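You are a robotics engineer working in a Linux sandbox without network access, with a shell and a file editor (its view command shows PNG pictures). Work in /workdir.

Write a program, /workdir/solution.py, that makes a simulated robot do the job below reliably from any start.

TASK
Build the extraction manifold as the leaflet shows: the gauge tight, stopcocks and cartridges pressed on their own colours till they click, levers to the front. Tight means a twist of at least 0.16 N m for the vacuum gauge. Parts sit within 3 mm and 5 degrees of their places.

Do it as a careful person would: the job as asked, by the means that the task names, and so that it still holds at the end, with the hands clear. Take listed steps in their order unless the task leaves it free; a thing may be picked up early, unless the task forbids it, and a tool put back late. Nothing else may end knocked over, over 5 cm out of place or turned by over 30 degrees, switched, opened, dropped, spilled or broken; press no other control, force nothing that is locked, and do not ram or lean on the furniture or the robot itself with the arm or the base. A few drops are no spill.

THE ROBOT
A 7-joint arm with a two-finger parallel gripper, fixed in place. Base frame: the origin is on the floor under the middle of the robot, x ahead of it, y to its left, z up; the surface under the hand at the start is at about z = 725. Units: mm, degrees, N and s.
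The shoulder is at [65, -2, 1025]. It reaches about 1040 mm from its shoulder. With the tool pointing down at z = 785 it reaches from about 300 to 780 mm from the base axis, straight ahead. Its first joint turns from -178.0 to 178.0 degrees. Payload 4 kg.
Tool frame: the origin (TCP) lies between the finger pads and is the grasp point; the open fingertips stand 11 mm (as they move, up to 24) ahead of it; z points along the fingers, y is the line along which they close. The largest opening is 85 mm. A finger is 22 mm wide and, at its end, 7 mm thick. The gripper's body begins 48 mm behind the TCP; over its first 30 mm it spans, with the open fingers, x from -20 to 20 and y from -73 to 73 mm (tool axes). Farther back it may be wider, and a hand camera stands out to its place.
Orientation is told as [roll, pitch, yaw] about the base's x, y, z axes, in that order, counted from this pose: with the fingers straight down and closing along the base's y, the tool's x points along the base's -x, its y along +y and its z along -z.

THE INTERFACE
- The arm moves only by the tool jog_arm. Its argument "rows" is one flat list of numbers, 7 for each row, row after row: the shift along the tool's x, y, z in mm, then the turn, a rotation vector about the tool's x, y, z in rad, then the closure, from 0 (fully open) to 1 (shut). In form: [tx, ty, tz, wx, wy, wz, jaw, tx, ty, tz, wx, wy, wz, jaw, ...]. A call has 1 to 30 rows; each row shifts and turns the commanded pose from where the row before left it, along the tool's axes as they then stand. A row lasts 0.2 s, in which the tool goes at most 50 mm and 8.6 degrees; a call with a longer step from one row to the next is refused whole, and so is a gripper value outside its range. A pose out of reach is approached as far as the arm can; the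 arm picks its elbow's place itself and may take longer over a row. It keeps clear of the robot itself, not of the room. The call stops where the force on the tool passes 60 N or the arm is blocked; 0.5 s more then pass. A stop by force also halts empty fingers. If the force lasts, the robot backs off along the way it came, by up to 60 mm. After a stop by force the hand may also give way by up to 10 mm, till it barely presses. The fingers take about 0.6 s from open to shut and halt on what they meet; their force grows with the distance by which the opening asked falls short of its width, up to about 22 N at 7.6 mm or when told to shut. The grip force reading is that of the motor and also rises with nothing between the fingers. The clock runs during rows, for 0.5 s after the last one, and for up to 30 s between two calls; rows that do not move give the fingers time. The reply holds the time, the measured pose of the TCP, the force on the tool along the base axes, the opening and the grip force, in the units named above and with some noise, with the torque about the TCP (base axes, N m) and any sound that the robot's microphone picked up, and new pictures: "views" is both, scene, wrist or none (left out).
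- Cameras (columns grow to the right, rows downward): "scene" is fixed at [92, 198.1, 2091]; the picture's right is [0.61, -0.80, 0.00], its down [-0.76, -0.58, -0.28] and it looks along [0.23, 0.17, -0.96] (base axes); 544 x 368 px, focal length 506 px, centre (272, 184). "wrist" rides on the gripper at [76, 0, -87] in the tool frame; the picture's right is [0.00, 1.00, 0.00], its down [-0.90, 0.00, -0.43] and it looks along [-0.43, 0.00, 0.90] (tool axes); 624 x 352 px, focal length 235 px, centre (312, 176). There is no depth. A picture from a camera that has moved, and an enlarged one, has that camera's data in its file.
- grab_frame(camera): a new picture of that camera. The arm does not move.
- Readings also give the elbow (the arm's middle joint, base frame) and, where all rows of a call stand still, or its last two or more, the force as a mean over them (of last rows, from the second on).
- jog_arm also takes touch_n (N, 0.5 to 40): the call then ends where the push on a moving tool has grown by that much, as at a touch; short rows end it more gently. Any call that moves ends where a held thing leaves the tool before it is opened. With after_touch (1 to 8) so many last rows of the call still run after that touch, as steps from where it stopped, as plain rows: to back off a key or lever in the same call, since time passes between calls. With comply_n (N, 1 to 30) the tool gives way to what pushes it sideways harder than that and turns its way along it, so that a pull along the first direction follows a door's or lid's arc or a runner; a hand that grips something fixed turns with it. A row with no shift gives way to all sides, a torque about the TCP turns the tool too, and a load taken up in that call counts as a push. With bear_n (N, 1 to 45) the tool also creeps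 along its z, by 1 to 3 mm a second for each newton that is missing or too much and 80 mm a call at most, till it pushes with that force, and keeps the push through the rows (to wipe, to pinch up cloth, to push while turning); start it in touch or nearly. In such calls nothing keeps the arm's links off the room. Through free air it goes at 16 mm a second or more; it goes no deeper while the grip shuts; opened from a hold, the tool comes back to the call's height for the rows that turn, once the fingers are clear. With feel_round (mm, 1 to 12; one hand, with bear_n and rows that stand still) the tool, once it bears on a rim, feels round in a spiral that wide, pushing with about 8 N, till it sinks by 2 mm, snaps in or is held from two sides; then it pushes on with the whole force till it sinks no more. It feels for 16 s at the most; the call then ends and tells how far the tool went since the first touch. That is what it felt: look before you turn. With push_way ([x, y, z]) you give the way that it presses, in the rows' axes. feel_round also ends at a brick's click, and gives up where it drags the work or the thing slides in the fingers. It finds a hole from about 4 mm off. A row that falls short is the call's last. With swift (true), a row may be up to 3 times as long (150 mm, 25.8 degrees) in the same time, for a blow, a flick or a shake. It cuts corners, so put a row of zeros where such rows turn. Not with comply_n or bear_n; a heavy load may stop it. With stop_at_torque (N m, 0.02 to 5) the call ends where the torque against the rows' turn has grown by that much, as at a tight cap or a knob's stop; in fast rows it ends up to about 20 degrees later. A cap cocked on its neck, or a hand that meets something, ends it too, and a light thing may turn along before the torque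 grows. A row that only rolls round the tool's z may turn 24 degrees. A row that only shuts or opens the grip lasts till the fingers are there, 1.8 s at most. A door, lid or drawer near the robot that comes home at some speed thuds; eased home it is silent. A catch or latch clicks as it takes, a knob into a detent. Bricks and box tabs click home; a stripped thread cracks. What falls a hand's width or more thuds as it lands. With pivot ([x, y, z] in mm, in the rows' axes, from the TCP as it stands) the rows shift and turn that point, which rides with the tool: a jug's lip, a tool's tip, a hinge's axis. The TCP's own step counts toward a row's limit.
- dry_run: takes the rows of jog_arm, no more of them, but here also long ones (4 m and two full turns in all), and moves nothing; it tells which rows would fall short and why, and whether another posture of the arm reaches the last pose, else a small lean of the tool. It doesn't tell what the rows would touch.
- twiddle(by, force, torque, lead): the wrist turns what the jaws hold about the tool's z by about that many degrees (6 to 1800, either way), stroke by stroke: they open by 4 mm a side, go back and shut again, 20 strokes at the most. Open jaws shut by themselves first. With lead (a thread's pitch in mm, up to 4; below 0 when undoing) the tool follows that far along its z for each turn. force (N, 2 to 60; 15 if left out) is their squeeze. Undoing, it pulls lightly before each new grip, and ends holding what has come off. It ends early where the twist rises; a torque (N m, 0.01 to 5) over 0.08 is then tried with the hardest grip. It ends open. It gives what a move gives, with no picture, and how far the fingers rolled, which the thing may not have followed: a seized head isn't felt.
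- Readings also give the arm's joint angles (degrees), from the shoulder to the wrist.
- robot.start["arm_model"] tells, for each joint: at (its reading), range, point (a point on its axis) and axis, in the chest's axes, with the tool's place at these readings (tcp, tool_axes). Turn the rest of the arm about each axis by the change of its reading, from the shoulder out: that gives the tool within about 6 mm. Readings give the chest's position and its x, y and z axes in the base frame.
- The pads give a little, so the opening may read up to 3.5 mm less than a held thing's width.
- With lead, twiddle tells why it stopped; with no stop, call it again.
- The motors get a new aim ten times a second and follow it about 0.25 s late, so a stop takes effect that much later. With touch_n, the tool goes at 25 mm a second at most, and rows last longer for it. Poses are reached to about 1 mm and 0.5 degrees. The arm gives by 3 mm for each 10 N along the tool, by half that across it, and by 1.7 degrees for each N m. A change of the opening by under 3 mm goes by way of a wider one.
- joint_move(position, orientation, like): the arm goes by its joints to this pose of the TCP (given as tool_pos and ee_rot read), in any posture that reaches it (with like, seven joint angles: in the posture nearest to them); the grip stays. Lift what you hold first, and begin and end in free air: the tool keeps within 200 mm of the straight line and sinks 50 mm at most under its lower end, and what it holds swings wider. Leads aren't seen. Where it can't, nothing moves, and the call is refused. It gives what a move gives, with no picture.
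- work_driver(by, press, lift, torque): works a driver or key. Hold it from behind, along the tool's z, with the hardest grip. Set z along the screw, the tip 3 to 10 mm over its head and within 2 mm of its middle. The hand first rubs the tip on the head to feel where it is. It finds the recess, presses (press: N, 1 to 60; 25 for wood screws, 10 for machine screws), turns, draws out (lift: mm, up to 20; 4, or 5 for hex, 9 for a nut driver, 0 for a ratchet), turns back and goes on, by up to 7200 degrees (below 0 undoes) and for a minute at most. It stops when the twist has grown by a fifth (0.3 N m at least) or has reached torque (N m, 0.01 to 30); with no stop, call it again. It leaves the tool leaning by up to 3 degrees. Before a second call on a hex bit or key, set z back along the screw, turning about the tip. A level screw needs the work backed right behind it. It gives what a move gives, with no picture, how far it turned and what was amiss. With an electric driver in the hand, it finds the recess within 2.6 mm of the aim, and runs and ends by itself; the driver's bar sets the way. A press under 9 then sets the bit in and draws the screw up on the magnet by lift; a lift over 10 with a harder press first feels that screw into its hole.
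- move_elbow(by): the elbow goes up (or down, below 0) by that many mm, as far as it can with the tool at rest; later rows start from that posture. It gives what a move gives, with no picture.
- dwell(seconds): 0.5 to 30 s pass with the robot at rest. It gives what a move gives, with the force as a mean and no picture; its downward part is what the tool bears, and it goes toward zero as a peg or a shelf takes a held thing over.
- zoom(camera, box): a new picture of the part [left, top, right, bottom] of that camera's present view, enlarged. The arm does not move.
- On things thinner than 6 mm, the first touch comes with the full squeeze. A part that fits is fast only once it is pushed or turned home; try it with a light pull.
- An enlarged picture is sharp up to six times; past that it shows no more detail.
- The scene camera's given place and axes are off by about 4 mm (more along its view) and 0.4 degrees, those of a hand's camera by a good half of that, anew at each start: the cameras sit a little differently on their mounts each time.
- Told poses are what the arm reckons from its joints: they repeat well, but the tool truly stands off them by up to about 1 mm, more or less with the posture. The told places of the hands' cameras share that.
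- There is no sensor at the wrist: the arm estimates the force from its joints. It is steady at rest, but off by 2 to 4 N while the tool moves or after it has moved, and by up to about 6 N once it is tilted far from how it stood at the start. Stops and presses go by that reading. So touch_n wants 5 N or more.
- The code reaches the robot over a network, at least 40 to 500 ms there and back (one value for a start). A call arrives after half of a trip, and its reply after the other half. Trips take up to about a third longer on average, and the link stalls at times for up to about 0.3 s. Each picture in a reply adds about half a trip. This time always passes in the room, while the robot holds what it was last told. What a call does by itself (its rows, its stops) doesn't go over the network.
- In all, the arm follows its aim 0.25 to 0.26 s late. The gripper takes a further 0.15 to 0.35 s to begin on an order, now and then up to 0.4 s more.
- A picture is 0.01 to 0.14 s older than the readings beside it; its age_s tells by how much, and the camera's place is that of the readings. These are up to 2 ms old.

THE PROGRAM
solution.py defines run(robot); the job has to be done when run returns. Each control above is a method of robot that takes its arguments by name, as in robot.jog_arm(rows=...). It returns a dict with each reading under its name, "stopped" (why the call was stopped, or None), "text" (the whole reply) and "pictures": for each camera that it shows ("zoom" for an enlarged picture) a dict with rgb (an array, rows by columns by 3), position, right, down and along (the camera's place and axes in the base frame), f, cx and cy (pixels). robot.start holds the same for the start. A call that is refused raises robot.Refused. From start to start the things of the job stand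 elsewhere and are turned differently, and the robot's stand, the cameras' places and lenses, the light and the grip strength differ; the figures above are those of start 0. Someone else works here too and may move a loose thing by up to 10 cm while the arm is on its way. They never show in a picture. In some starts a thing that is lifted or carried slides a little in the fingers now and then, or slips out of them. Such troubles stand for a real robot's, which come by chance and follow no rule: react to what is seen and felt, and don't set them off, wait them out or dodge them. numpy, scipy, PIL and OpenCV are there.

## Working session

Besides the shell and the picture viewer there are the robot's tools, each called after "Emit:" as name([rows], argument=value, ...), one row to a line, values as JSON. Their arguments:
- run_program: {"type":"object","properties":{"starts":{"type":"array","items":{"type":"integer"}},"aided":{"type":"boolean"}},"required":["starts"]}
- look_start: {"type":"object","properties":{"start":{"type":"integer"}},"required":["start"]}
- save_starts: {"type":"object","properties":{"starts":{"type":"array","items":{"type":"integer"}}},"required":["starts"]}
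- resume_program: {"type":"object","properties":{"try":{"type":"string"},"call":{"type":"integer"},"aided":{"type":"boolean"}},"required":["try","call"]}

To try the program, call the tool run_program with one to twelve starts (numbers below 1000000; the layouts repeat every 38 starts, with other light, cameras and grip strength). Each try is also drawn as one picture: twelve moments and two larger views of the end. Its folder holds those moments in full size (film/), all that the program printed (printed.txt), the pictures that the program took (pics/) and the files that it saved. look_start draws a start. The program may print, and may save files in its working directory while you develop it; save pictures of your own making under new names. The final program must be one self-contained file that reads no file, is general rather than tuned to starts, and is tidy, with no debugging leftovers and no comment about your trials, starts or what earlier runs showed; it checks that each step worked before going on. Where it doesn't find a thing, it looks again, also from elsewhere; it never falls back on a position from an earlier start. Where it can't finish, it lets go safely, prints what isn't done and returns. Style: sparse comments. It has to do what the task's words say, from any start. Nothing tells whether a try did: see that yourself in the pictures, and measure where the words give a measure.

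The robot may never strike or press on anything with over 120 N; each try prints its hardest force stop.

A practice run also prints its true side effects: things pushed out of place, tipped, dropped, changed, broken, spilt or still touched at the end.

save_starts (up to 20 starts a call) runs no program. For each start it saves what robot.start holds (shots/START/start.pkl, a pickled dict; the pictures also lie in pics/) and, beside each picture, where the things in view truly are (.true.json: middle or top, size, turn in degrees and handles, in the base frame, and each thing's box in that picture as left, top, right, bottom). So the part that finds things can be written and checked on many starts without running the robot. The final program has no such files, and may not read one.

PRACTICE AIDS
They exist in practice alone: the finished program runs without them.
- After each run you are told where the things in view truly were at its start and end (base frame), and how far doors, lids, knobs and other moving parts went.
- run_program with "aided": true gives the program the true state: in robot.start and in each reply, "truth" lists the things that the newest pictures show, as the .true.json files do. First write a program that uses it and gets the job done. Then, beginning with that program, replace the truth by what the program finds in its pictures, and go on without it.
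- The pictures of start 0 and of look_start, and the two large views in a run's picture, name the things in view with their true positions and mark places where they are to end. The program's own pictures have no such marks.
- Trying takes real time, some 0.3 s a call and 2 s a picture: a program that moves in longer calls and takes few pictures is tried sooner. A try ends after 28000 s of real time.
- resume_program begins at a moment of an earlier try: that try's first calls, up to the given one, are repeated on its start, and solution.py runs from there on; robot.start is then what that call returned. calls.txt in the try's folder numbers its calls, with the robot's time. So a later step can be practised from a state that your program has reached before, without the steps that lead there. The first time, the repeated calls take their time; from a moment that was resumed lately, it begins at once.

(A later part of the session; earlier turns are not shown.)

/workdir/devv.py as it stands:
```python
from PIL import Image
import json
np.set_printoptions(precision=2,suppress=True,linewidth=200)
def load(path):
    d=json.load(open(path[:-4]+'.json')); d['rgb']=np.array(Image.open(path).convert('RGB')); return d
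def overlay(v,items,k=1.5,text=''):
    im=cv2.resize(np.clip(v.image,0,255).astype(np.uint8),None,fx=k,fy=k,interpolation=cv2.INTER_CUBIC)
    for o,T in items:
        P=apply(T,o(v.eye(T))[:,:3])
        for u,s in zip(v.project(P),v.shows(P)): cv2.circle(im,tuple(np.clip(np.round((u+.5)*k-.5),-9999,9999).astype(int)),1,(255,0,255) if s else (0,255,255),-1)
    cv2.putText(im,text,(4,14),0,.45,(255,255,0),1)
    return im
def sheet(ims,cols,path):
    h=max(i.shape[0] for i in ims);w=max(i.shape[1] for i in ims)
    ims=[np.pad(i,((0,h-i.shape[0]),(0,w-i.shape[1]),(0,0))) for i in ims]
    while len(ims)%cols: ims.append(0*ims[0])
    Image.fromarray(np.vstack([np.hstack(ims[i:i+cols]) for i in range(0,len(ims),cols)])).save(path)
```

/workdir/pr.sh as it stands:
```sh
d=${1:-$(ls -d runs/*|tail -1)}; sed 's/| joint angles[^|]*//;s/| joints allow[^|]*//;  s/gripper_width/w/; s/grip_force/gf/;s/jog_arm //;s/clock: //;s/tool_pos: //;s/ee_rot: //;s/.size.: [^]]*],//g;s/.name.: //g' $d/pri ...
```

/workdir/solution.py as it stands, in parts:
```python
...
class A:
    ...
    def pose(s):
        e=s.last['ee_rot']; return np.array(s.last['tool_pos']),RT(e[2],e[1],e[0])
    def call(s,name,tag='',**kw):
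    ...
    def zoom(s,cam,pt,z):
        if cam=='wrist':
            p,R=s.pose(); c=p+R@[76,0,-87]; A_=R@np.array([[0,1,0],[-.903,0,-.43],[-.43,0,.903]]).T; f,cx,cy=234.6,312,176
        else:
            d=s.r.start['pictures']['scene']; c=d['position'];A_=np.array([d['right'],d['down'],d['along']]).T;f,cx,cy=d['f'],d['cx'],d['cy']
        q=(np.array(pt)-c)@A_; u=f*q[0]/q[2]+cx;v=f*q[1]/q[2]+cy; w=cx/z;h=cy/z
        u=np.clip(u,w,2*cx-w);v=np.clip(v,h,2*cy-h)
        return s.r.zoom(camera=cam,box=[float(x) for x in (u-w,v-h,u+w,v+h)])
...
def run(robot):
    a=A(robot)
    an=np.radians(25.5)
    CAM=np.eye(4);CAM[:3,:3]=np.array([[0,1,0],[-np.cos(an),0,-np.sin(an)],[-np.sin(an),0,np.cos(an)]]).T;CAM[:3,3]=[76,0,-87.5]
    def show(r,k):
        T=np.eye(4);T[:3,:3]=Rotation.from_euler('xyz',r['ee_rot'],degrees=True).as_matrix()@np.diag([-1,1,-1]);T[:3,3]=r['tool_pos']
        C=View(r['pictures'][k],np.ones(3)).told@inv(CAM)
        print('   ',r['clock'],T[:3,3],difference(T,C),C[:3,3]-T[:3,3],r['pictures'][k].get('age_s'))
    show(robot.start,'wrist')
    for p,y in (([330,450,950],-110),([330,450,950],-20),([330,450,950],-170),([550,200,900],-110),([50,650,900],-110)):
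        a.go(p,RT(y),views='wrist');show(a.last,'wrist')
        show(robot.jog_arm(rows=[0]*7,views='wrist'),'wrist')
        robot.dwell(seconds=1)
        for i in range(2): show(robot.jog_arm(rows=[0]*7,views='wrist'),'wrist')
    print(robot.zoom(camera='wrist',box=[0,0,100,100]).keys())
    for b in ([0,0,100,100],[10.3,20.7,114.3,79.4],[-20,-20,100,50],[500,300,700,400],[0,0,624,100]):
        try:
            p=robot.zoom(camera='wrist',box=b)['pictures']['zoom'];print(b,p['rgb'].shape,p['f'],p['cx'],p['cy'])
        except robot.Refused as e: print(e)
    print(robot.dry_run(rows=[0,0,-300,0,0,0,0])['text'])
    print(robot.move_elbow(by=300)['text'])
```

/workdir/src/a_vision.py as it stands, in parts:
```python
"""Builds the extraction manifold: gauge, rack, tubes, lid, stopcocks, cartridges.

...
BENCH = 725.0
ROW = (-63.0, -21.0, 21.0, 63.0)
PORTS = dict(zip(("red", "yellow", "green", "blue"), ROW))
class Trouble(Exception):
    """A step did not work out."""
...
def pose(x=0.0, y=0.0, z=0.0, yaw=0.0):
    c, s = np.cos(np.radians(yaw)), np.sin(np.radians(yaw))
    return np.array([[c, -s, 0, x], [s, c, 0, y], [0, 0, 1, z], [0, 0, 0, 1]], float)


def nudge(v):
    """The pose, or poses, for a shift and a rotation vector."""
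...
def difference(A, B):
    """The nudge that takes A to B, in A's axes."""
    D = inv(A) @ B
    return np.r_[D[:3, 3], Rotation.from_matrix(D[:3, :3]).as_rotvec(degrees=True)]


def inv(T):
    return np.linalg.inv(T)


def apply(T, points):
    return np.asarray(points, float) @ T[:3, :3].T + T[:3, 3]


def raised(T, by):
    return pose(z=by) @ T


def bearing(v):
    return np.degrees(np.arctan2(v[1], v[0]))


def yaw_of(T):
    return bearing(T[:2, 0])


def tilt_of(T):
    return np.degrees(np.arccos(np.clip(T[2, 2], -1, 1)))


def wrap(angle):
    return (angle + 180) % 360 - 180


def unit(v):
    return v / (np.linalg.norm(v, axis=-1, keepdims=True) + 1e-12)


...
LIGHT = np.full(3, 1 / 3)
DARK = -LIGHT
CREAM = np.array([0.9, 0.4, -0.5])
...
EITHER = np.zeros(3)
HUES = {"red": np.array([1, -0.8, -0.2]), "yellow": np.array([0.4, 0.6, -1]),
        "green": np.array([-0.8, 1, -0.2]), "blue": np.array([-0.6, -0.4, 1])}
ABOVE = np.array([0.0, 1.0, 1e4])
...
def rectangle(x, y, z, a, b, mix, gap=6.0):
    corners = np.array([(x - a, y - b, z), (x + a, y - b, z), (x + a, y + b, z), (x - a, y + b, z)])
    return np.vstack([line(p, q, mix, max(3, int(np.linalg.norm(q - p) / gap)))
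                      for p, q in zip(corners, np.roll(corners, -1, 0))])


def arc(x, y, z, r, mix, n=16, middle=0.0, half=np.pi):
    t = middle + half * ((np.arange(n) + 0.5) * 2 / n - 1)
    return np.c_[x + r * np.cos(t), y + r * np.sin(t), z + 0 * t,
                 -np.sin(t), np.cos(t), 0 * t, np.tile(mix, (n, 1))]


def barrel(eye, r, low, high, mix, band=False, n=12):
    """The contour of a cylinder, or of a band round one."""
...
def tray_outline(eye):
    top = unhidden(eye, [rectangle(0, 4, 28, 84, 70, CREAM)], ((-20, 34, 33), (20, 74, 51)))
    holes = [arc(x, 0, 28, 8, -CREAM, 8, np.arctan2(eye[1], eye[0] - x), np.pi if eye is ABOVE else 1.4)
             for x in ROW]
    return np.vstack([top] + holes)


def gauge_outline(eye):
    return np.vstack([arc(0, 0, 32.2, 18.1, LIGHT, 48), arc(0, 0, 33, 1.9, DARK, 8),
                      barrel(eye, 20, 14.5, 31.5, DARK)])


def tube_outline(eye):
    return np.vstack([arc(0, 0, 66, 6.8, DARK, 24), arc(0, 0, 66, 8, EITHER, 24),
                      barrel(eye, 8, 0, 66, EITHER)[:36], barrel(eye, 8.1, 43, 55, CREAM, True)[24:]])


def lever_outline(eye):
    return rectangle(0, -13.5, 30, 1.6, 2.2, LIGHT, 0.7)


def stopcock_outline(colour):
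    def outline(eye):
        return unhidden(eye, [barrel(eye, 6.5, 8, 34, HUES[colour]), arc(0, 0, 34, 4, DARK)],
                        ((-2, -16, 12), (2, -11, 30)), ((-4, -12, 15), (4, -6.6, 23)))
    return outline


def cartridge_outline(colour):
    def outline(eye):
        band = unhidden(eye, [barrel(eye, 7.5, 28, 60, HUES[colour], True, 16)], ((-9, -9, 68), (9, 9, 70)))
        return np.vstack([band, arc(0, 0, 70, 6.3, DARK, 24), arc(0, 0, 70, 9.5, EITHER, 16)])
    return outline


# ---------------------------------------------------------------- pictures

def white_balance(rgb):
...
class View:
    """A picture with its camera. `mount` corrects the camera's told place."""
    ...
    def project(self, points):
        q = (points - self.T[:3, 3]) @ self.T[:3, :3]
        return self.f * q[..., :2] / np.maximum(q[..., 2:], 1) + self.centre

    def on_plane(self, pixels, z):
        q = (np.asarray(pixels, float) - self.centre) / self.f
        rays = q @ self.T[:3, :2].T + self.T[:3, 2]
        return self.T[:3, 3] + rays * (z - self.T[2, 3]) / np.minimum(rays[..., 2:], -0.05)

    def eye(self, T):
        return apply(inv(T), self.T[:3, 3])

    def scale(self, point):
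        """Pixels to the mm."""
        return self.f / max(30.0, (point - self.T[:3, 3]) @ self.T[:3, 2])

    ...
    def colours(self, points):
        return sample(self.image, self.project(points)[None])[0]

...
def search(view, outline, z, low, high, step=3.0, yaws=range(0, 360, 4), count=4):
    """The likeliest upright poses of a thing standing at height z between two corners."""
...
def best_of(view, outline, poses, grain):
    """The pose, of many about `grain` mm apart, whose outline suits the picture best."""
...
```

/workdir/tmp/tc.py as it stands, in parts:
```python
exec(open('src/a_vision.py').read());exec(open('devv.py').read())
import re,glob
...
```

```bash
cd /workdir; python3 - <<'E'
s=open('src/a_vision.py').read()
s=s.replace("arc(0, 0, 33, 1.9, DARK, 8),\n                      barrel(eye, 20, 14.5, 31.5, DARK)])","arc(0, 0, 32.6, 1.8, DARK, 8),\n                      barrel(eye, 19.9, 16.9, 31.2, DARK)])")
s=s.replace("barrel(eye, 8.1, 43, 55, CREAM","barrel(eye, 8.1, 44, 58, CREAM")
s=s.replace("rectangle(0, -13.5, 30, 1.6, 2.2, LIGHT, 0.7)","rectangle(0, -13.5, 30.7, 1.45, 2.1, LIGHT, 0.5)")
s=s.replace("barrel(eye, 7.5, 28, 60, HUES[colour], True, 16)]","barrel(eye, 7.55, 28.5, 62, HUES[colour], True, 16)[:48]]")
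open('src/a_vision.py','w').write(s)
E
cat > src/b_arm.py <<'E'


# ---------------------------------------------------------------- the arm

def fingertip(opening):
    """How far the fingertips stand ahead of the TCP."""
    return np.sqrt(57.5 ** 2 - (opening / 2 - 5.5) ** 2) - 33


def hand(point, heading, lean=0.0):
    """A tool pose. The camera is on the side `heading`, towards which the fingers lean."""
    return pose(*point, heading) @ nudge([0, 0, 0, 0, -lean, 0]) @ nudge([0, 0, 0, 180, 0, 0])


def heading_of(tool):
    return bearing(tool[:2, 1]) + 90


def between(A, B, share):
    return A @ nudge(share * difference(A, B))


class Slipped(Trouble):
    """The held part has left the fingers."""


class Arm:
    def __init__(self, robot):
        self.robot = robot
        self.jaw = 0.0
        self.holding = False
        self.clicks = 0
        self.read(robot.start)
        self.aim = self.now
        model = robot.start["arm_model"]
        points = np.array(model["point"]) + robot.start["chest position"]
        self.shoulder = np.r_[points[0, :2], points[1, 2]]
        self.upper = np.linalg.norm(points[3] - points[1])
        self.fore = np.linalg.norm(points[5] - points[3])
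        self.length = np.linalg.norm(np.subtract(model["tcp"], model["point"][5]))

    def read(self, reply):
        self.now = pose(*reply["tool_pos"])
        self.now[:3, :3] = Rotation.from_euler("xyz", reply["ee_rot"], degrees=True).as_matrix() * [-1, 1, -1]
        self.width = reply["gripper_width"]
        self.force = np.array(reply.get("mean force", reply["force"]))
        self.moment = np.array(reply["moment"])
        self.joints = reply["joint angles"]
        self.stopped = reply["stopped"]
        self.clicks += "click" in reply["text"]

    def call(self, control, **arguments):
        try:
            self.read(getattr(self.robot, control)(**arguments))
        except self.robot.Refused as refusal:
            raise Trouble(f"the arm refused a move: {refusal}") from None

    def wrist(self, tool):
        return tool[:3, 3] - self.length * tool[:3, 2] - self.shoulder

    def wind(self, tool):
        """About the last joint's angle: 0 with the camera on the side away from the shoulder."""
        return wrap(heading_of(tool) - bearing(self.wrist(tool)))

    def spare(self, tool):
        """About how much reach is left at a pose; below 0 it can't be taken."""
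        wrist = self.wrist(tool)
        far = np.linalg.norm(wrist)
        bend = np.arccos(np.clip((far ** 2 + self.fore ** 2 - self.upper ** 2) / (2 * far * self.fore), -1, 1))
        rise = np.arcsin(wrist[2] / far) - bend
        forearm = np.r_[np.cos(rise) * unit(wrist[:2]), np.sin(rise)]
        fold = np.degrees(np.arccos(np.clip(forearm @ tool[:3, 2], -1, 1)))
        return min(self.upper + self.fore - 2 - far, far - 280, 4 * (114 - fold))

    def strain(self, tool):
        """How awkward a pose is; infinite where it can't be taken."""
        spare, wind = self.spare(tool), abs(self.wind(tool))
        if spare < 0 or wind > 162 + 2.6 * np.sqrt(spare):
            return np.inf
        return max(0.0, 18 - spare) ** 2 / 12 + max(0.0, wind - 130) ** 2 / 150

    def reachable(self, tool, spare=8.0):
        """The pose, leaning outward as far as it takes to reach it."""
        axis = np.cross(unit(np.r_[self.wrist(tool)[:2], 0]), [0, 0, 1])
        for lean in range(60):
            leant = tool @ nudge(np.r_[0, 0, 0, lean * axis @ tool[:3, :3]])
            if self.spare(leant) >= spare:
                return leant
        return tool

    def follow(self, path, rest=2, **options):
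        """Runs through poses, one to a row. Tells whether it got to the end."""
        path = list(path) + [path[-1]] * rest
        for first in range(0, len(path), 30):
            rows = []
            for T in path[first:first + 30]:
                step = difference(self.aim, T)
                rows += [*step[:3], *np.radians(step[3:]), self.jaw]
                self.aim = T
            self.call("jog_arm", rows=[round(float(x), 6) for x in rows], **options)
            miss = difference(self.aim, self.now)
            short = bool(self.stopped) or np.linalg.norm(miss[:3]) > 6 or np.linalg.norm(miss[3:]) > 2.5
            if short or "bear_n" in options:
                self.aim = self.now
            if self.holding and (self.width < 3 or "left" in (self.stopped or "")):
                self.holding = False
                raise Slipped("it slipped out of the fingers")
            if short:
                return False
        if not options:
            self.aim = between(self.aim, self.now, 0.25)
        return True

    def straight(self, A, B, step, turn=8.0):
        way = difference(A, B)
        n = int(max(np.linalg.norm(way[:3]) / step, np.linalg.norm(way[3:]) / turn)) + 1
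        return [between(A, B, (i + 1) / n) for i in range(n)]

    def go(self, tool, step=30.0, rest=2, **options):
        return self.follow(self.straight(self.aim, tool, step), rest, **options)

    def align(self, tool, point, within=0.3, tries=4):
        """Goes to a pose and corrects, till a point that rides with the tool is over its place."""
        self.go(tool, 2.0)
        for _ in range(tries):
            miss = apply(self.now, point) - apply(tool, point)
            if np.hypot(*miss[:2]) < within and abs(wrap(heading_of(self.now) - heading_of(tool))) < 0.6 * within:
                break
            self.aim = between(self.aim, self.now, 0.7)
            self.follow([between(self.aim, tool, 0.5), tool])

    def route(self, tool, height):
        """Up to a height, across and down, turning the way that the wrist allows."""
        start = self.aim
        wind = self.joints[6] + wrap(self.wind(start) - self.joints[6])
        turn = self.wind(tool) - wind + wrap(bearing(self.wrist(tool)) - bearing(self.wrist(start)))
        A, B = (raised(T, max(0.0, height - T[2, 3])) for T in (start, tool))
        level = pose(*B[:3, 3], -turn) @ pose(*-B[:3, 3]) @ B
        n = int(max(np.linalg.norm(B[:3, 3] - A[:3, 3]) / 10, abs(turn) / 2)) + 2
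        across = []
        for share in np.linspace(0, 1, n):
            T = between(A, level, share)
            out = T[:2, 3] - self.shoulder[:2]
            place = self.shoulder[:2] + unit(out) * max(np.linalg.norm(out), 340)
            across.append(pose(*place, T[2, 3], share * turn) @ pose(*-T[:3, 3]) @ T)
        spare = min(8.0, max(0.0, min(self.spare(start), self.spare(tool))))
        fine = [self.reachable(T, spare) for T in self.straight(start, A, 10) + across + self.straight(B, tool, 10)]
        corners = {len(self.straight(start, A, 10)), len(fine) - len(self.straight(B, tool, 10)) - 1}
        path, last = [], start
        for i, (T, ahead) in enumerate(zip(fine, fine[1:] + [None])):
            way = np.full(6, np.inf) if ahead is None or i in corners else difference(last, ahead)
            if np.linalg.norm(way[:3]) > 44 or np.linalg.norm(way[3:]) > 8.3:
                path += self.straight(last, T, 45, 8.4)
                last = T
        return path

    def travel(self, tool, height):
        for attempt in range(3):
            if self.follow(self.route(tool, height)):
                return
            if np.linalg.norm(self.force) > 25 or "force" in (self.stopped or ""):
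                raise Trouble("the hand met something on its way")
            self.call("move_elbow", by=200)
            if attempt:
                self.go(self.reachable(raised(self.now, max(0.0, height + 70 - self.now[2, 3]))))
                over = self.reachable(raised(tool, max(0.0, height + 70 - tool[2, 3])))
                angles = Rotation.from_matrix(over[:3, :3] * [-1, 1, -1]).as_euler("xyz", degrees=True)
                like = [bearing(self.wrist(over)), 45, 0, 70, 0, 65, np.clip(self.wind(over), -170, 170)]
                self.call("joint_move", position=over[:3, 3].tolist(), orientation=angles.tolist(),
                          like=[float(x) for x in like])
            self.aim = self.now
        raise Trouble("the arm can't get there")

    def grip(self, opening):
        self.holding = False
        self.jaw = float(np.clip(1 - opening / 85, 0, 1))
        self.call("jog_arm", rows=[0, 0, 0, 0, 0, 0, self.jaw] * 2)

    def press(self, force, rows=6, **options):
        """Bears straight down."""
        down = (-self.aim[2, :3]).tolist()
        self.follow([self.aim] * rows, 0, bear_n=force, push_way=down, **options)


# ---------------------------------------------------------------- the cameras

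class Eyes:
    def __init__(self, robot, arm):
        self.robot, self.arm = robot, arm
        pictures = robot.start["pictures"]
        self.gains = {name: white_balance(pictures[name]["rgb"]) for name in ("scene", "wrist")}
        self.whole = {name: View(pictures[name], self.gains[name]) for name in ("scene", "wrist")}
        self.seat = inv(arm.now) @ self.whole["wrist"].told
        self.mount = np.eye(4)

    def look(self, camera, points=None, margin=10.0):
        """A new picture, enlarged round some points."""
        whole = self.whole[camera]
        if camera == "wrist":
            whole.T = self.arm.now @ self.seat @ self.mount
        if points is None:
            picture = self.robot.grab_frame(camera=camera)["pictures"][camera]
        else:
            pixels = np.clip(whole.project(points), 0, whole.size)
            extent = np.ptp(pixels, axis=0) + 2 * margin * whole.scale(points.mean(0))
            size = whole.size * np.clip((extent / whole.size).max(), 1 / 6, 1)
            corner = np.clip((pixels.min(0) + pixels.max(0) - size) / 2, 0, whole.size - size)
            box = np.r_[corner, np.minimum(corner + size, whole.size)]
            picture = self.robot.zoom(camera=camera, box=box.tolist())["pictures"]["zoom"]
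        view = View(picture, self.gains[camera])
        if camera == "wrist":
            view.told[:3, 3] = (self.arm.now @ self.seat)[:3, 3]
            view.T = view.told @ self.mount
            view.blinds = self.fingers()
        return view

    def fingers(self):
        half, tip = self.arm.width / 2 + 0.6, fingertip(self.arm.width)
        boxes = [((-11, half, tip - 38), (11, half + 7.5, tip)),
                 ((-9, half + 5, tip - 45), (9, half + 16, tip - 9)),
                 ((-20, half + 3, -60), (20, 75, tip - 36))]
        return [(self.arm.now @ pose(yaw=side), *box) for side in (0, 180) for box in boxes] + [
            (self.arm.now, (-32, -40, -90), (32, 40, -50))]
E
cat > src/c_job.py <<'E'


# ---------------------------------------------------------------- the job

class Part:
    """`width` is what the fingers close on, `bite` how far down they reach, `gap` their play when open."""

    def __init__(self, name, outline, height, width, bite, gap, radius):
        self.name, self.outline = name, outline
        self.kind = name.split()[-1]
        self.height, self.width, self.bite, self.gap, self.radius = height, width, bite, gap, radius

    def grasp(self, heading, lean=0.0, shift=0.0):
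        """The tool's pose in the part's frame."""
        s, c = abs(np.sin(np.radians(lean))), np.cos(np.radians(lean))
        depth = (self.bite / 2 - 11 * s) / c
        return hand((0, 0, self.height - self.bite / 2), heading, lean) @ pose(shift, 0, depth - fingertip(self.width))


GAUGE = Part("gauge", gauge_outline, 32, 40, 11, 12, 20)
RACK = Part("rack", rack_outline, 71, 16, 22, 14, 95)
TUBE = Part("tube", tube_outline, 66, 16, 18, 11, 8)
LID = Part("lid", lid_outline, 28, 26, 11.5, 14, 107)
STOPCOCKS = {c: Part(f"{c} stopcock", stopcock_outline(c), 34, 13, 19, 11, 16) for c in PORTS}
CARTRIDGES = {c: Part(f"{c} cartridge", cartridge_outline(c), 70, 19, 18, 10, 10) for c in PORTS}

OUTLINES = {"tank": tank_outline, "tray": tray_outline, "rack": rack_outline,
            "stand": stand_outline, "lid": lid_outline}
BULK = {"tank": [((-100, -44, 0), (98, 44, 93)), ((98, -44, 0), (166, 44, 66))],
        "tray": [((-84, -66, 0), (84, 74, 54)), ((-73, -10, 0), (73, 10, 73))],
        "rack": [((-89, -33, 0), (89, 33, 37))],
        "stand": [((-84, -22, 0), (84, 22, 26)), ((-71, -8, 0), (71, 8, 71))],
        "lid": [((-98, -42, 0), (98, 42, 28))]}
REVERSIBLE = ("rack", "stand")
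STANDING = (8, 8, 1.5, 0, 0, 3)
LEANS = (0, 4, 8, 12, 16, 20, 25, 30, 35, 40)

GAUGE_HOME = pose(146, 0, 33)
RACK_HOME = pose(0, 0, 9)
LID_HOME = pose(0, 0, 87)


def distance_to(points, low, high):
    return np.linalg.norm(np.maximum(0, np.maximum(np.subtract(low, points), np.subtract(points, high))), axis=-1)


def points_of(outline, T):
    return apply(T, outline(ABOVE)[:, :3])


def body_of(part, T):
    return apply(T, np.vstack([arc(0, 0, z, part.radius, EITHER, 8)[:, :3] for z in (0, part.height)]))


class Job:
    def __init__(self, robot):
        self.arm = Arm(robot)
        self.eyes = Eyes(robot, self.arm)
        self.at = {}
        self.slots = {}
        self.fitted = {}
        self.part = None
        self.held = None

    # -- finding things

    def recognise(self, name, view, near=None, radius=150.0):
        """A thing's pose in a picture, or None."""
        outline = OUTLINES[name]
        if near is not None:
            found = search(view, outline, near[2, 3], near[:2, 3] - radius, near[:2, 3] + radius, 2.5, count=2)
            fits = [fit(view, outline, T, STANDING, (5, 3, 2, 1.2, 0.8)) for T, _ in found]
        else:
            corners = view.on_plane(view.size * [[0, 0], [1, 0], [0, 1], [1, 1]], BENCH)[:, :2]
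            low, high = (np.clip(c, self.arm.shoulder[:2] - 980, self.arm.shoulder[:2] + 980)
                         for c in (corners.min(0), corners.max(0)))
            found = search(view, outline, BENCH, low, high, count=1)
            view = self.eyes.look("scene", points_of(outline, found[0][0]), 25)
            fits = [fit(view, outline, found[0][0], (8, 8, 8, 0, 0, 3), (5, 3, 2, 1.2))]
        T, share = max(fits, key=lambda f: f[1])
        if share < 0.62:
            return None
        if name == "tray":
            T = max((T, T @ pose(0, 8, 0, 180)), key=lambda T: fit(view, tray_marks, T, np.zeros(6), (1.5,))[1])
        if name in REVERSIBLE and name in self.at and T[:2, 0] @ self.at[name][:2, 0] < 0:
            T = T @ pose(yaw=180)
        return T

    def survey(self, names):
        """Finds things with the fixed camera, and takes the arm out of its way where need be."""
        scene = self.eyes.whole["scene"]
        middle = bearing(scene.on_plane(scene.centre, BENCH) - self.arm.shoulder)
        missing = list(names)
        for swing in (None, -55, 40, -85, 0):
            if swing is not None:
                place = apply(pose(*self.arm.shoulder[:2], 0, middle + swing), (430, 0, BENCH + 320))
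                self.travel(hand(place, middle + swing + np.clip(self.arm.joints[6], -120, 120)))
            view = self.eyes.look("scene")
            for name in list(missing):
                T = self.recognise(name, view)
                if T is not None:
                    self.at[name] = pose(*T[:2, 3], BENCH, yaw_of(T))
                    missing.remove(name)
            if not missing:
                return
        raise Trouble("not found: " + ", ".join(missing))

    def look(self, points=None, margin=10.0):
        view = self.eyes.look("wrist", points, margin)
        if self.part:
            r = self.part.width / 2 + 1
            boxes = BULK.get(self.part.kind, [((-r, -r, 0), (r, r, self.part.height))])
            view.blinds += [(self.arm.now @ self.held, *box) for box in boxes]
        return view

    def sight(self, name):
        """Measures a thing from where the hand is. Tells whether it was about where it was thought to be."""
        before, outline = self.at[name], OUTLINES[name]
        T, share = fit(self.look(points_of(outline, before), 15), outline, before, STANDING)
        if share < 0.7:
            T = self.recognise(name, self.look(), before)
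        if T is None:
            self.survey([name])
            return False
        self.at[name] = T
        moved = difference(before, T)
        return np.hypot(*moved[:2]) < 25 and abs(moved[5]) < 8

    def overlook(self, T, heading, height):
        """Goes where the hand's camera has a good view of a place."""
        self.travel(self.arm.reachable(hand(apply(T, (0, 0, height)), heading)))

    def calibrate(self):
        self.survey(OUTLINES)
        views = []
        out = bearing(self.at["tank"][:3, 3] - self.arm.shoulder)
        for wind in np.array([115, 0, -115]) * np.sign(self.arm.joints[6] or 1):
            self.overlook(self.at["tank"] @ pose(25), out + wind, 215)
            before = self.at["tank"]
            if not self.sight("tank") or (views and np.linalg.norm(difference(before, self.at["tank"])[:2]) > 20):
                raise Trouble("the tank has moved")
            views.append(self.look(points_of(tank_outline, self.at["tank"]), 15))
        mount, tank, miss = calibrate(views, tank_outline, pose(*self.at["tank"][:2, 3], BENCH, yaw_of(self.at["tank"])))
        if miss > 1.5:
            raise Trouble("the views of the tank don't agree")
        self.eyes.mount, self.at["tank"] = mount, tank

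    def read_tray(self):
        """Notes which colour stands where in the tray, and where the levers point."""
        for _ in range(3):
            self.overlook(self.at["tray"] @ pose(0, -10), yaw_of(self.at["tray"]) + 90, 160)
            if self.sight("tray"):
                break
        tray = self.at["tray"]
        view = self.look(apply(tray, [(x, y, z) for x in (-75, 75) for y, z in ((-66, 54), (10, 28))]), 4)
        self.slots["gauge"] = pose(0, 54, 19)
        for parts, y, z, band in ((STOPCOCKS, -48, 20, (6, 28)), (CARTRIDGES, 0, 3, (7.5, 36))):
            places = [pose(x, y, z) for x in ROW]
            tints = []
            for place in places:
                near = np.radians(bearing(view.eye(tray @ place)))
                ring = arc(0, 0, band[1], band[0], EITHER, 9, near, 0.7)[:, :3]
                tints.append(unit(np.median(view.colours(apply(tray @ place, ring)), axis=0)))
            order = max(itertools.permutations(PORTS), key=lambda o: sum(t @ HUES[c] for t, c in zip(tints, o)))
            for colour, place in zip(order, places):
                if parts is STOPCOCKS:
                    T = fit(view, parts[colour].outline, tray @ place, (2, 2, 0, 0, 0, 0), (2, 1))[0]
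                    place = place @ pose(yaw=difference(T, self.lever(view, T, 75))[5])
                self.slots[parts[colour].name] = place

    def lever(self, view, T, span):
        """A stopcock's pose, turned to where its lever is seen."""
        turns = np.array([T @ pose(yaw=a) for a in np.arange(-span, span + 1, 1.5)])
        return fit(view, lever_outline, best_of(view, lever_outline, turns, 0.5), (0, 0, 0, 0, 0, 10), (0.7, 0.5))[0]

    # -- moving about

    def obstacles(self):
        boxes = [(T, *box) for name, T in self.at.items() for box in BULK[name]
                 if not (self.part and self.part.name == name)]
        for part, (holder, place) in self.fitted.values():
            if holder == "lid":
                boxes.append((self.at["lid"] @ place, (-10, -10, 0), (10, 10, part.height)))
        return boxes

    def effort(self, tool, opening, obstacles):
        """How bad a pose is for the arm's reach and for the hand's room."""
        side = opening / 2 + 19
        balls = np.array([(85, 0, -97, 29), (50, 0, -110, 25), (60, 25, -150, 28), (60, -25, -150, 28),
                          (0, 0, -130, 48), (0, 0, -190, 48), (0, 20, -85, 38), (0, -20, -85, 38),
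                          (0, 52, -62, 20), (0, -52, -62, 20), (0, side, -34, 16), (0, -side, -34, 16)])
        room = min((distance_to(apply(inv(T) @ tool, balls[:, :3]), low, high) - balls[:, 3]).min()
                   for T, low, high in obstacles)
        return np.inf if room < -2 else self.arm.strain(tool) + max(0.0, 12 - room) / 2

    def travel(self, tool):
        top = max([BENCH + 93] + [T[2, 3] + high[2] for T, _, high in self.obstacles()])
        hang = 30.0
        if self.part:
            hang = max(np.linalg.norm(self.held[:3, 3]) + 0.2 * self.part.radius, hang)
        self.arm.travel(tool, top + hang + 18)

    def choose(self, part, start, lift, options):
        """The easiest of several (grasp, goal, rise over the goal, cost), or None."""
        obstacles, opening = self.obstacles(), part.width + part.gap
        best, lowest, known = None, np.inf, {}

        def effort(tool, rise):
            key = np.round(tool, 2).tobytes()
            if key not in known:
                known[key] = self.effort(tool, opening, obstacles) + self.arm.strain(raised(tool, rise))
            return known[key]

        for grasp, goal, rise, cost in sorted(options, key=lambda o: o[3]):
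            if cost >= lowest:
                break
            cost += effort(start @ grasp, lift)
            if cost < lowest:
                cost += effort(goal @ grasp, rise)
                cost += abs(self.arm.wind(goal @ grasp) - self.arm.wind(start @ grasp)) / 90
            if cost < lowest:
                best, lowest = (grasp, goal), cost
        return best

    # -- picking and placing

    def pick(self, part, holder, place, lift, options):
        """Takes the part that stands at `place` on a holder. Gives the goal that goes with the grasp."""
        arm = self.arm
        arm.jaw = 1 - (part.width + part.gap) / 85
        for _ in range(4):
            start = self.at[holder] @ place
            plan = self.choose(part, start, lift, options())
            if plan is None:
                raise Trouble("it is out of reach")
            grasp, goal = plan
            self.travel(arm.reachable(raised(start @ grasp, part.bite + 30), 3))
            if self.sight(holder):
                break
        else:
            raise Trouble("it doesn't stay in one place")
        start = self.at[holder] @ place
        if holder != part.name:
            view = self.look(body_of(part, start), 4)
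            start, share = fit(view, above(part.outline, 27 - place[2, 3]), start, (2, 2, 0, 0, 0, 0), (2.5, 1.5, 0.8))
            if share < 0.45:
                raise Trouble("it isn't in its place")
            if part.kind == "stopcock":
                start = self.lever(view, start, 12)
        tool = start @ grasp
        arm.go(raised(tool, part.bite + 6), 15, 0)
        arm.align(raised(tool, part.bite + 3), (0, 0, 20), 0.6, 2)
        if not arm.go(tool, 3, touch_n=9):
            raise Trouble("the fingers met something")
        arm.grip(0)
        if not part.width - 7 < arm.width < part.width + 2.5:
            raise Trouble("the fingers didn't get hold of it")
        self.part, self.held, arm.holding = part, inv(arm.now) @ start, True
        self.held[1, 3] = 0
        arm.go(raised(arm.aim, lift), 8, 0)
        return goal

    def check_hold(self):
        """Measures how the part lies in the fingers."""
        part, T = self.part, self.arm.now @ self.held
        points = points_of(part.outline, T) if part.name in OUTLINES else body_of(part, T)
        view = self.eyes.look("wrist", points, 5)
        seen, share = fit(view, part.outline, T, (2, 2, 2, 2, 2, 2 * (part.name in OUTLINES)), (2.5, 1.5, 0.8, 0.5))
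        if part.kind == "stopcock":
            seen = self.lever(view, seen, 15)
        self.held = inv(self.arm.now) @ seen

    def tool_for(self, goal):
        return goal @ inv(self.held)

    def lower(self, goal, depth):
        """Lowers the held part into an opening that is `depth` deep. Gives how far it stays short."""
        arm, tool = self.arm, self.tool_for(goal)
        arm.go(arm.reachable(raised(tool, depth + 8), 0), 12, 0)
        arm.align(raised(tool, depth + 3), self.held[:3, 3])
        path = arm.straight(arm.aim, raised(tool, depth - 4), 1.0)
        arm.follow(path + arm.straight(path[-1], raised(tool, -2), 1.0 + depth / 25), 0, touch_n=7)
        return self.short_of(goal)

    def short_of(self, goal):
        return (self.arm.now @ self.held)[2, 3] - goal[2, 3]

    def release(self, rise=None):
        arm, part = self.arm, self.part
        arm.grip(arm.width + part.gap)
        self.part = None
        arm.go(arm.reachable(raised(arm.aim, part.bite + 4), 0), 8, 0)
        arm.go(arm.reachable(raised(arm.aim, rise or 30), 3))

    def bring(self, holder, place, hover):
        """Carries the held part over its place on a holder, and measures both. Gives the place's pose."""
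        for _ in range(4):
            self.travel(self.arm.reachable(self.tool_for(self.at[holder] @ place @ hover), 3))
            if self.sight(holder):
                self.check_hold()
                return self.at[holder] @ place
        raise Trouble(f"the {holder} doesn't stay in one place")

    # -- the leaflet's steps

    def gauge_strokes(self, lean):
        """The widest span of headings through which the hand can turn the gauge."""
        home = self.at["tank"] @ GAUGE_HOME
        out, obstacles = bearing(home[:3, 3] - self.arm.shoulder), self.obstacles()
        tools = {wind: pose(*home[:3, 3]) @ GAUGE.grasp(out + wind, lean) for wind in range(-140, 141, 10)}
        runs = [list(run) for free, run in itertools.groupby(tools, lambda wind: (
            self.effort(tools[wind], 50, obstacles) < np.inf and self.arm.spare(raised(tools[wind], 15)) > 5)) if free]
        run = max(runs, key=len, default=[0])
        return out + run[-1], run[-1] - run[0]

    def fit_gauge(self):
        arm = self.arm
        lean = next((lean for lean in LEANS if self.gauge_strokes(lean)[1] >= 100), 0)

        def options():
            first, _ = self.gauge_strokes(lean)
            home = (self.at["tank"] @ GAUGE_HOME)[:3, 3]
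            return [(GAUGE.grasp(h, lean), pose(*home, first - h), 15, 0) for h in range(0, 360, 15)]

        place = inv(self.at["tank"]) @ self.pick(GAUGE, "tray", self.slots["gauge"], 14, options)
        goal = self.bring("tank", place, pose(z=85))
        if self.lower(goal, 9) > 6:
            raise Trouble("it doesn't enter its hole")
        _, span = self.gauge_strokes(lean)
        axis = pose(*goal[:2, 3])

        def turn(by, step, **options):
            n = int(abs(by) / step) + 1
            return arm.follow([axis @ pose(yaw=by * (i + 1) / n) @ inv(axis) @ arm.aim for i in range(n)], 0, **options)

        grasp = GAUGE.grasp(0, lean)
        for _ in range(int(1500 / span) + 1):
            first = heading_of(arm.aim)
            arm.press(4, 2)
            free = turn(-span, 8, stop_at_torque=0.25)
            if not free:
                break
            arm.grip(50)
            turn(span, 8)
            arm.align(raised(pose(*goal[:3, 3], first) @ grasp, arm.now[2, 3] - (goal @ grasp)[2, 3] - 1.25 * span / 360), (0, 0, 20), 0.5, 2)
            arm.grip(0)
        for _ in range(12):
            turn(-3, 0.6)
            if arm.moment[2] > 0.45:
                break
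        self.release(50)

    def fit_rack(self):
        def options():
            return [(RACK.grasp(h, lean), self.at["tank"] @ RACK_HOME @ pose(yaw=flip), 95, lean + (h % 180 == 0) * 5)
                    for h in (0, 90, 180, 270) for lean in LEANS[:4] for flip in (0, 180)]

        place = inv(self.at["tank"]) @ self.pick(RACK, "rack", np.eye(4), 20, options)
        goal = self.bring("tank", place, pose(z=115))
        if self.lower(goal, 84) > 3:
            raise Trouble("it doesn't go down into the tank")
        self.release(50)
        self.at["rack"] = goal

    def fit_tube(self, x):
        def options():
            result = []
            for side, lean in itertools.product((0, 180), LEANS[:6]):
                shift = 3.0 * np.sign(x) * (1 if side == 0 else -1) * (abs(x) < 30)
                result += [(TUBE.grasp(h, lean, shift), self.at["rack"] @ pose(x, 0, 3, side - h), 45, lean)
                           for h in range(0, 360, 15)]
            return result

        goal = self.pick(TUBE, "stand", pose(x, 0, 5), 26, options)
        place = inv(self.at["rack"]) @ goal
        rack = inv(self.at["tank"]) @ self.at["rack"]
        self.bring("tank", rack @ place, pose(z=95))
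        rack = self.at["tank"] @ rack
        self.at["rack"], share = fit(self.look(points_of(rack_deck_outline, rack)), rack_deck_outline, rack,
                                     (1, 1, 1, 0, 0, 0.5), (2, 1.2, 0.8))
        if self.lower(self.at["rack"] @ place, 34) > 3:
            raise Trouble("it doesn't go down into the rack")
        self.release(40)

    def fit_lid(self):
        def options():
            return [(LID.grasp(h, lean), self.at["tank"] @ LID_HOME, 20, lean) for h in (0, 180) for lean in LEANS]

        self.pick(LID, "lid", np.eye(4), 20, options)
        side = np.sign(self.at["tank"][:3, 1] @ (self.arm.shoulder - self.at["tank"][:3, 3]))
        goal = self.bring("tank", LID_HOME, pose(0, 100 * side, 45))
        self.arm.go(self.tool_for(raised(goal, 25)))
        self.check_hold()
        if self.lower(goal, 6) > 3:
            raise Trouble("it doesn't sit on the tank")
        self.release(40)
        self.at["lid"] = goal
        self.sight("lid")

    def plug(self, part, place, lift, options):
        goal = self.pick(part, "tray", self.slots[part.name], lift, options)
        goal = self.bring("lid", inv(self.at["lid"]) @ goal, pose(z=30))
        self.lower(goal, 8)
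        clicks = self.arm.clicks
        for force in (8, 12, 16, 20, 25, 30):
            self.arm.press(force)
            print('short', self.short_of(goal))
            if self.arm.clicks > clicks:
                break
        self.release()
        self.fitted[part.name] = part, ("lid", place)

    def fit_stopcock(self, colour):
        part, place = STOPCOCKS[colour], pose(PORTS[colour], 0, 20)
        self.plug(part, place, 12, lambda: [(part.grasp(90, lean), self.at["lid"] @ place, 12, abs(lean))
                                            for lean in (0, 4, 8, 12, -4, -8)])

    def fit_cartridge(self, colour):
        part, place = CARTRIDGES[colour], pose(PORTS[colour], 0, 46)
        self.plug(part, place, 29, lambda: [
            (part.grasp(h, lean), self.at["lid"] @ place @ pose(yaw=side - h), 12, lean + 3 * abs(np.cos(np.radians(side))))
            for lean in LEANS[:6] for h in range(0, 360, 30) for side in range(0, 360, 30)])

    def steps(self):
        return ([("camera check", self.calibrate), ("tray", self.read_tray), ("gauge", self.fit_gauge), ("rack", self.fit_rack)]
                + [(f"tube {i + 1}", lambda x=x: self.fit_tube(x)) for i, x in enumerate(ROW)]
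                + [("lid", self.fit_lid)]
                + [(f"{c} stopcock", lambda c=c: self.fit_stopcock(c)) for c in PORTS]
                + [(f"{c} cartridge", lambda c=c: self.fit_cartridge(c)) for c in PORTS])


def run(robot):
    job = Job(robot)
    for name, step in job.steps():
        step()
E
python3 - <<'E'
s=open('/workdir/src/a_vision.py').read()
s=s.replace('''def gauge_outline(eye):''','''def tray_marks(eye):
    """What tells the tray's front from its back."""
    return tray_outline(eye)[-32:]


def above(outline, z):
    def upper(eye):
        rows = outline(eye)
        return rows[rows[:, 2] > z]
    return upper


def gauge_outline(eye):''')
open('/workdir/src/a_vision.py','w').write(s)
E
cat > dev.py <<'E'

# ======== DEV
import time, sys, pickle, base64, traceback, os
exec(DEVV)
LOG=open('log.txt','w'); N=[0]; NP=[0]; TRUTH={}
def log(*a): print(*a,file=LOG,flush=True)
def caller(k=2,n=3):
    f=sys._getframe(k);o=[]
    while f and len(o)<n:
        if f.f_code.co_name not in('call','follow','<lambda>','<listcomp>','w','go'): o.append(f.f_code.co_name)
        f=f.f_back
    return '<'.join(o)
def six(T): return np.r_[T[:3,3],yaw_of(T),tilt_of(T)]
class Spy:
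    def __init__(s,r): s.r=r; s.start=r.start; s.Refused=r.Refused
    def __getattr__(s,name):
        def w(**k):
            try: r=getattr(s.r,name)(**k)
            except s.Refused as e: log('REFUSED',name,e); raise
            N[0]+=1
            if 'truth' in r: TRUTH['l']=r['truth']
            if 'tool_pos' in r:
                known=('clock','tool_pos','ee_rot','force','mean force','moment','gripper_width','grip_force','joint angles','elbow','joints allow','chest')
                extra=' | '.join(l[:110] for l in r['text'].split('\n') if not l.startswith(known))
                o={a:b for a,b in k.items() if a not in('rows','push_way')}
                j=r['joint angles']
                log(f"#{N[0]} {r['clock']} {name if name!='jog_arm' else len(k['rows'])//7} {caller(2,2)} {o or ''} {r['tool_pos']} {r['ee_rot']} F{r['force']} M{r['moment'][2]} w{r['gripper_width']} j{j[2]:.0f},{j[3]:.0f},{j[6]:.0f} {extra}".replace(', ',','))
            return r
        return w
_fit=fit
def fit(view,outline,T,slack,*a,**k):
    Q,s=_fit(view,outline,T,slack,*a,**k); NP[0]+=1
    log(f'   fit{NP[0]} {outline.__qualname__.split(".")[0]} {caller(2,2)} share {s:.2f} d{difference(T,Q)} -> {six(Q)}')
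    if PICS: cv2.imwrite(f'fit{NP[0]:03d}.jpg',overlay(view,[(outline,Q)],1,f'{NP[0]} #{N[0]} {caller(2,2)} {s:.2f}')[...,::-1],[1,85])
    return Q,s
def truth_of(name):
    return [(t['centre'],t['yaw'],t['tilt'],t['foot_top_z']) for t in TRUTH.get('l',[]) if t['name'].endswith(name)]
_ch=Job.check_hold
def check_hold(self,*a,**k):
    h=self.held.copy(); r=_ch(self,*a,**k); T=self.arm.now@self.held; c=apply(T,(0,0,self.part.height/2))
    t=truth_of(self.part.name); t=min(t,key=lambda t:np.linalg.norm(t[0]-c)) if t else None
    log('   HOLD',self.part.name,'tip moved',self.held[:3,3]-h[:3,3],'turn',h[:3,:3]@difference(h,self.held)[3:],'mid',c,'tilt %.1f'%tilt_of(T),'truth',t); return r
Job.check_hold=check_hold
_steps=Job.steps
def state(job):
    d={k:v for k,v in vars(job).items() if k not in('arm','eyes')}
    return d,job.eyes.mount,job.eyes.seat,job.eyes.gains,job.arm.jaw,job.arm.aim,job.arm.holding
ALL={p.name:p for p in [GAUGE,RACK,TUBE,LID,*STOPCOCKS.values(),*CARTRIDGES.values()]}
class Pk(pickle.Pickler):
    def persistent_id(s,o): return o.name if isinstance(o,Part) else None
class Up(pickle.Unpickler):
    def persistent_load(s,i): return ALL[i]
def steps(self):
    out=[]; L=_steps(self)
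    if STATE:
        import io
        name,N[0],(d,self.eyes.mount,self.eyes.seat,self.eyes.gains,self.arm.jaw,self.arm.aim,self.arm.holding)=Up(io.BytesIO(base64.b64decode(STATE))).load()
        vars(self).update(d); L=L[[n for n,_ in L].index(name):]
    if UNTIL: L=L[:[n for n,_ in L].index(UNTIL)+1]
    for name,f in L:
        def g(name=name,f=f):
            log(f'=== {name} at call {N[0]} real {time.time()-T0:.0f}')
            with open(f'state_{N[0]}.pkl','wb') as o: Pk(o).dump((name,N[0],state(self)))
            try: return f()
            except Exception as e:
                log('!!!',name,repr(e),[(x.name,x.lineno) for x in traceback.extract_tb(e.__traceback__)[1:]]); log('   TRUTH',truth_of(name.rstrip(' 1234'))); raise
        out.append((name,g))
    return out
Job.steps=steps
_run=run; T0=time.time()
def run(robot):
    s=Spy(robot)
    if STATE:
        s.start=dict(robot.dwell(seconds=.5)); s.start['arm_model']=ARM
        s.start['pictures']={c:robot.grab_frame(camera=c)['pictures'][c] for c in('scene','wrist')}
    try: _run(s)
    finally: log(f'END real {time.time()-T0:.0f}')
E
cat > mk.py <<'E'
import sys,base64,pickle,glob,argparse
p=argparse.ArgumentParser();p.add_argument('--state');p.add_argument('--until');p.add_argument('--final',action='store_true');p.add_argument('--nopics',action='store_true');p.add_argument('--extra');a=p.parse_args()
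s=''.join(open(f).read() for f in sorted(glob.glob('src/*.py')))
if not a.final:
    st=base64.b64encode(open(a.state,'rb').read()).decode() if a.state else None
    arm=pickle.load(open('shots/0/start.pkl','rb'))['arm_model']
    s+=f"\nSTATE={st!r}\nUNTIL={a.until!r}\nPICS={not a.nopics}\nARM={arm!r}\nDEVV={open('devv.py').read()!r}\n"+open('dev.py').read()
    if a.extra: s+=open(a.extra).read()
open('solution.py','w').write(s); compile(s,'solution.py','exec')
E
python3 mk.py
```

```text
(no output)
```

Emit:
run_program(starts=[6], aided=true)

```text
start 6: the program crashed; ended at 150 s after 81 calls; force stops 0; side effects: spe rack is still touched; picture: runs/009_start6/film.png
truly, at the start (base frame, mm): vacuum tank middle [518.0, -44.0, 771.0], turned -2.0 degrees; grey tube rack middle [422.0, 144.0, 760.0], turned -174.0 degrees; collection tube middle [480.0, 388.0, 763.0], turned -128.0 degrees; collection tube middle [454.0, 355.0, 763.0], turned -128.0 degrees; collection tube middle [429.0, 322.0, 763.0], turned -128.0 degrees; collection tube middle [403.0, 289.0, 763.0], turned -128.0 degrees; manifold lid middle [582.0, 160.0, 739.0], turned -90.0 degrees; red stopcock middle [350.0, -255.0, 762.0], turned -68.0 degrees; red cartridge middle [397.0, -206.0, 763.0], turned -83.0 degrees; yellow stopcock middle [339.0, -169.0, 762.0], turned -103.0 degrees; yellow cartridge middle [407.0, -289.0, 763.0], turned -83.0 degrees; green stopcock middle [356.0, -298.0, 762.0], turned -53.0 degrees; green cartridge middle [391.0, -164.0, 763.0], turned -83.0 degrees; blue stopcock middle [344.0, -212.0, 762.0], turned -93.0 degrees; blue cartridge middle [402.0, -247.0, 763.0], turned -83.0 degrees; vacuum gauge middle [453.0, -220.0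, 760.0], turned -83.0 degrees
truly, at the end (base frame, mm): vacuum tank middle [517.0, -44.0, 771.0], turned -3.0 degrees; grey tube rack middle [485.0, -43.0, 774.0], turned 177.0 degrees; collection tube middle [480.0, 388.0, 763.0], turned -128.0 degrees; collection tube middle [454.0, 355.0, 763.0], turned -128.0 degrees; collection tube middle [429.0, 322.0, 763.0], turned -128.0 degrees; collection tube middle [403.0, 289.0, 763.0], turned -128.0 degrees; manifold lid middle [582.0, 160.0, 739.0], turned -90.0 degrees; red cartridge middle [397.0, -206.0, 763.0], turned -83.0 degrees; yellow stopcock middle [339.0, -169.0, 762.0], turned -103.0 degrees; green cartridge middle [391.0, -164.0, 763.0], turned -83.0 degrees; vacuum gauge middle [630.0, -49.0, 776.0], turned 148.0 degrees; white fittings stand middle [403.0, -226.0, 739.0], turned -83.0 degrees; leaflet middle [814.0, 57.0, 858.0], turned -85.0 degrees; white tube stand middle [441.0, 338.0, 738.0], turned -128.0 degrees
Traceback (most recent call last):
  File "solution.py", line 1157, in run
    try: _run(s)
         ~~~~^^^
  File "solution.py", line 1075, in run
    step()
    ~~~~^^
  File "solution.py", line 1145, in g
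    try: return f()
                ~^^
  File "solution.py", line 1001, in fit_rack
    raise Trouble("it doesn't go down into the tank")
<run_path>.Trouble: it doesn't go down into the tank
```

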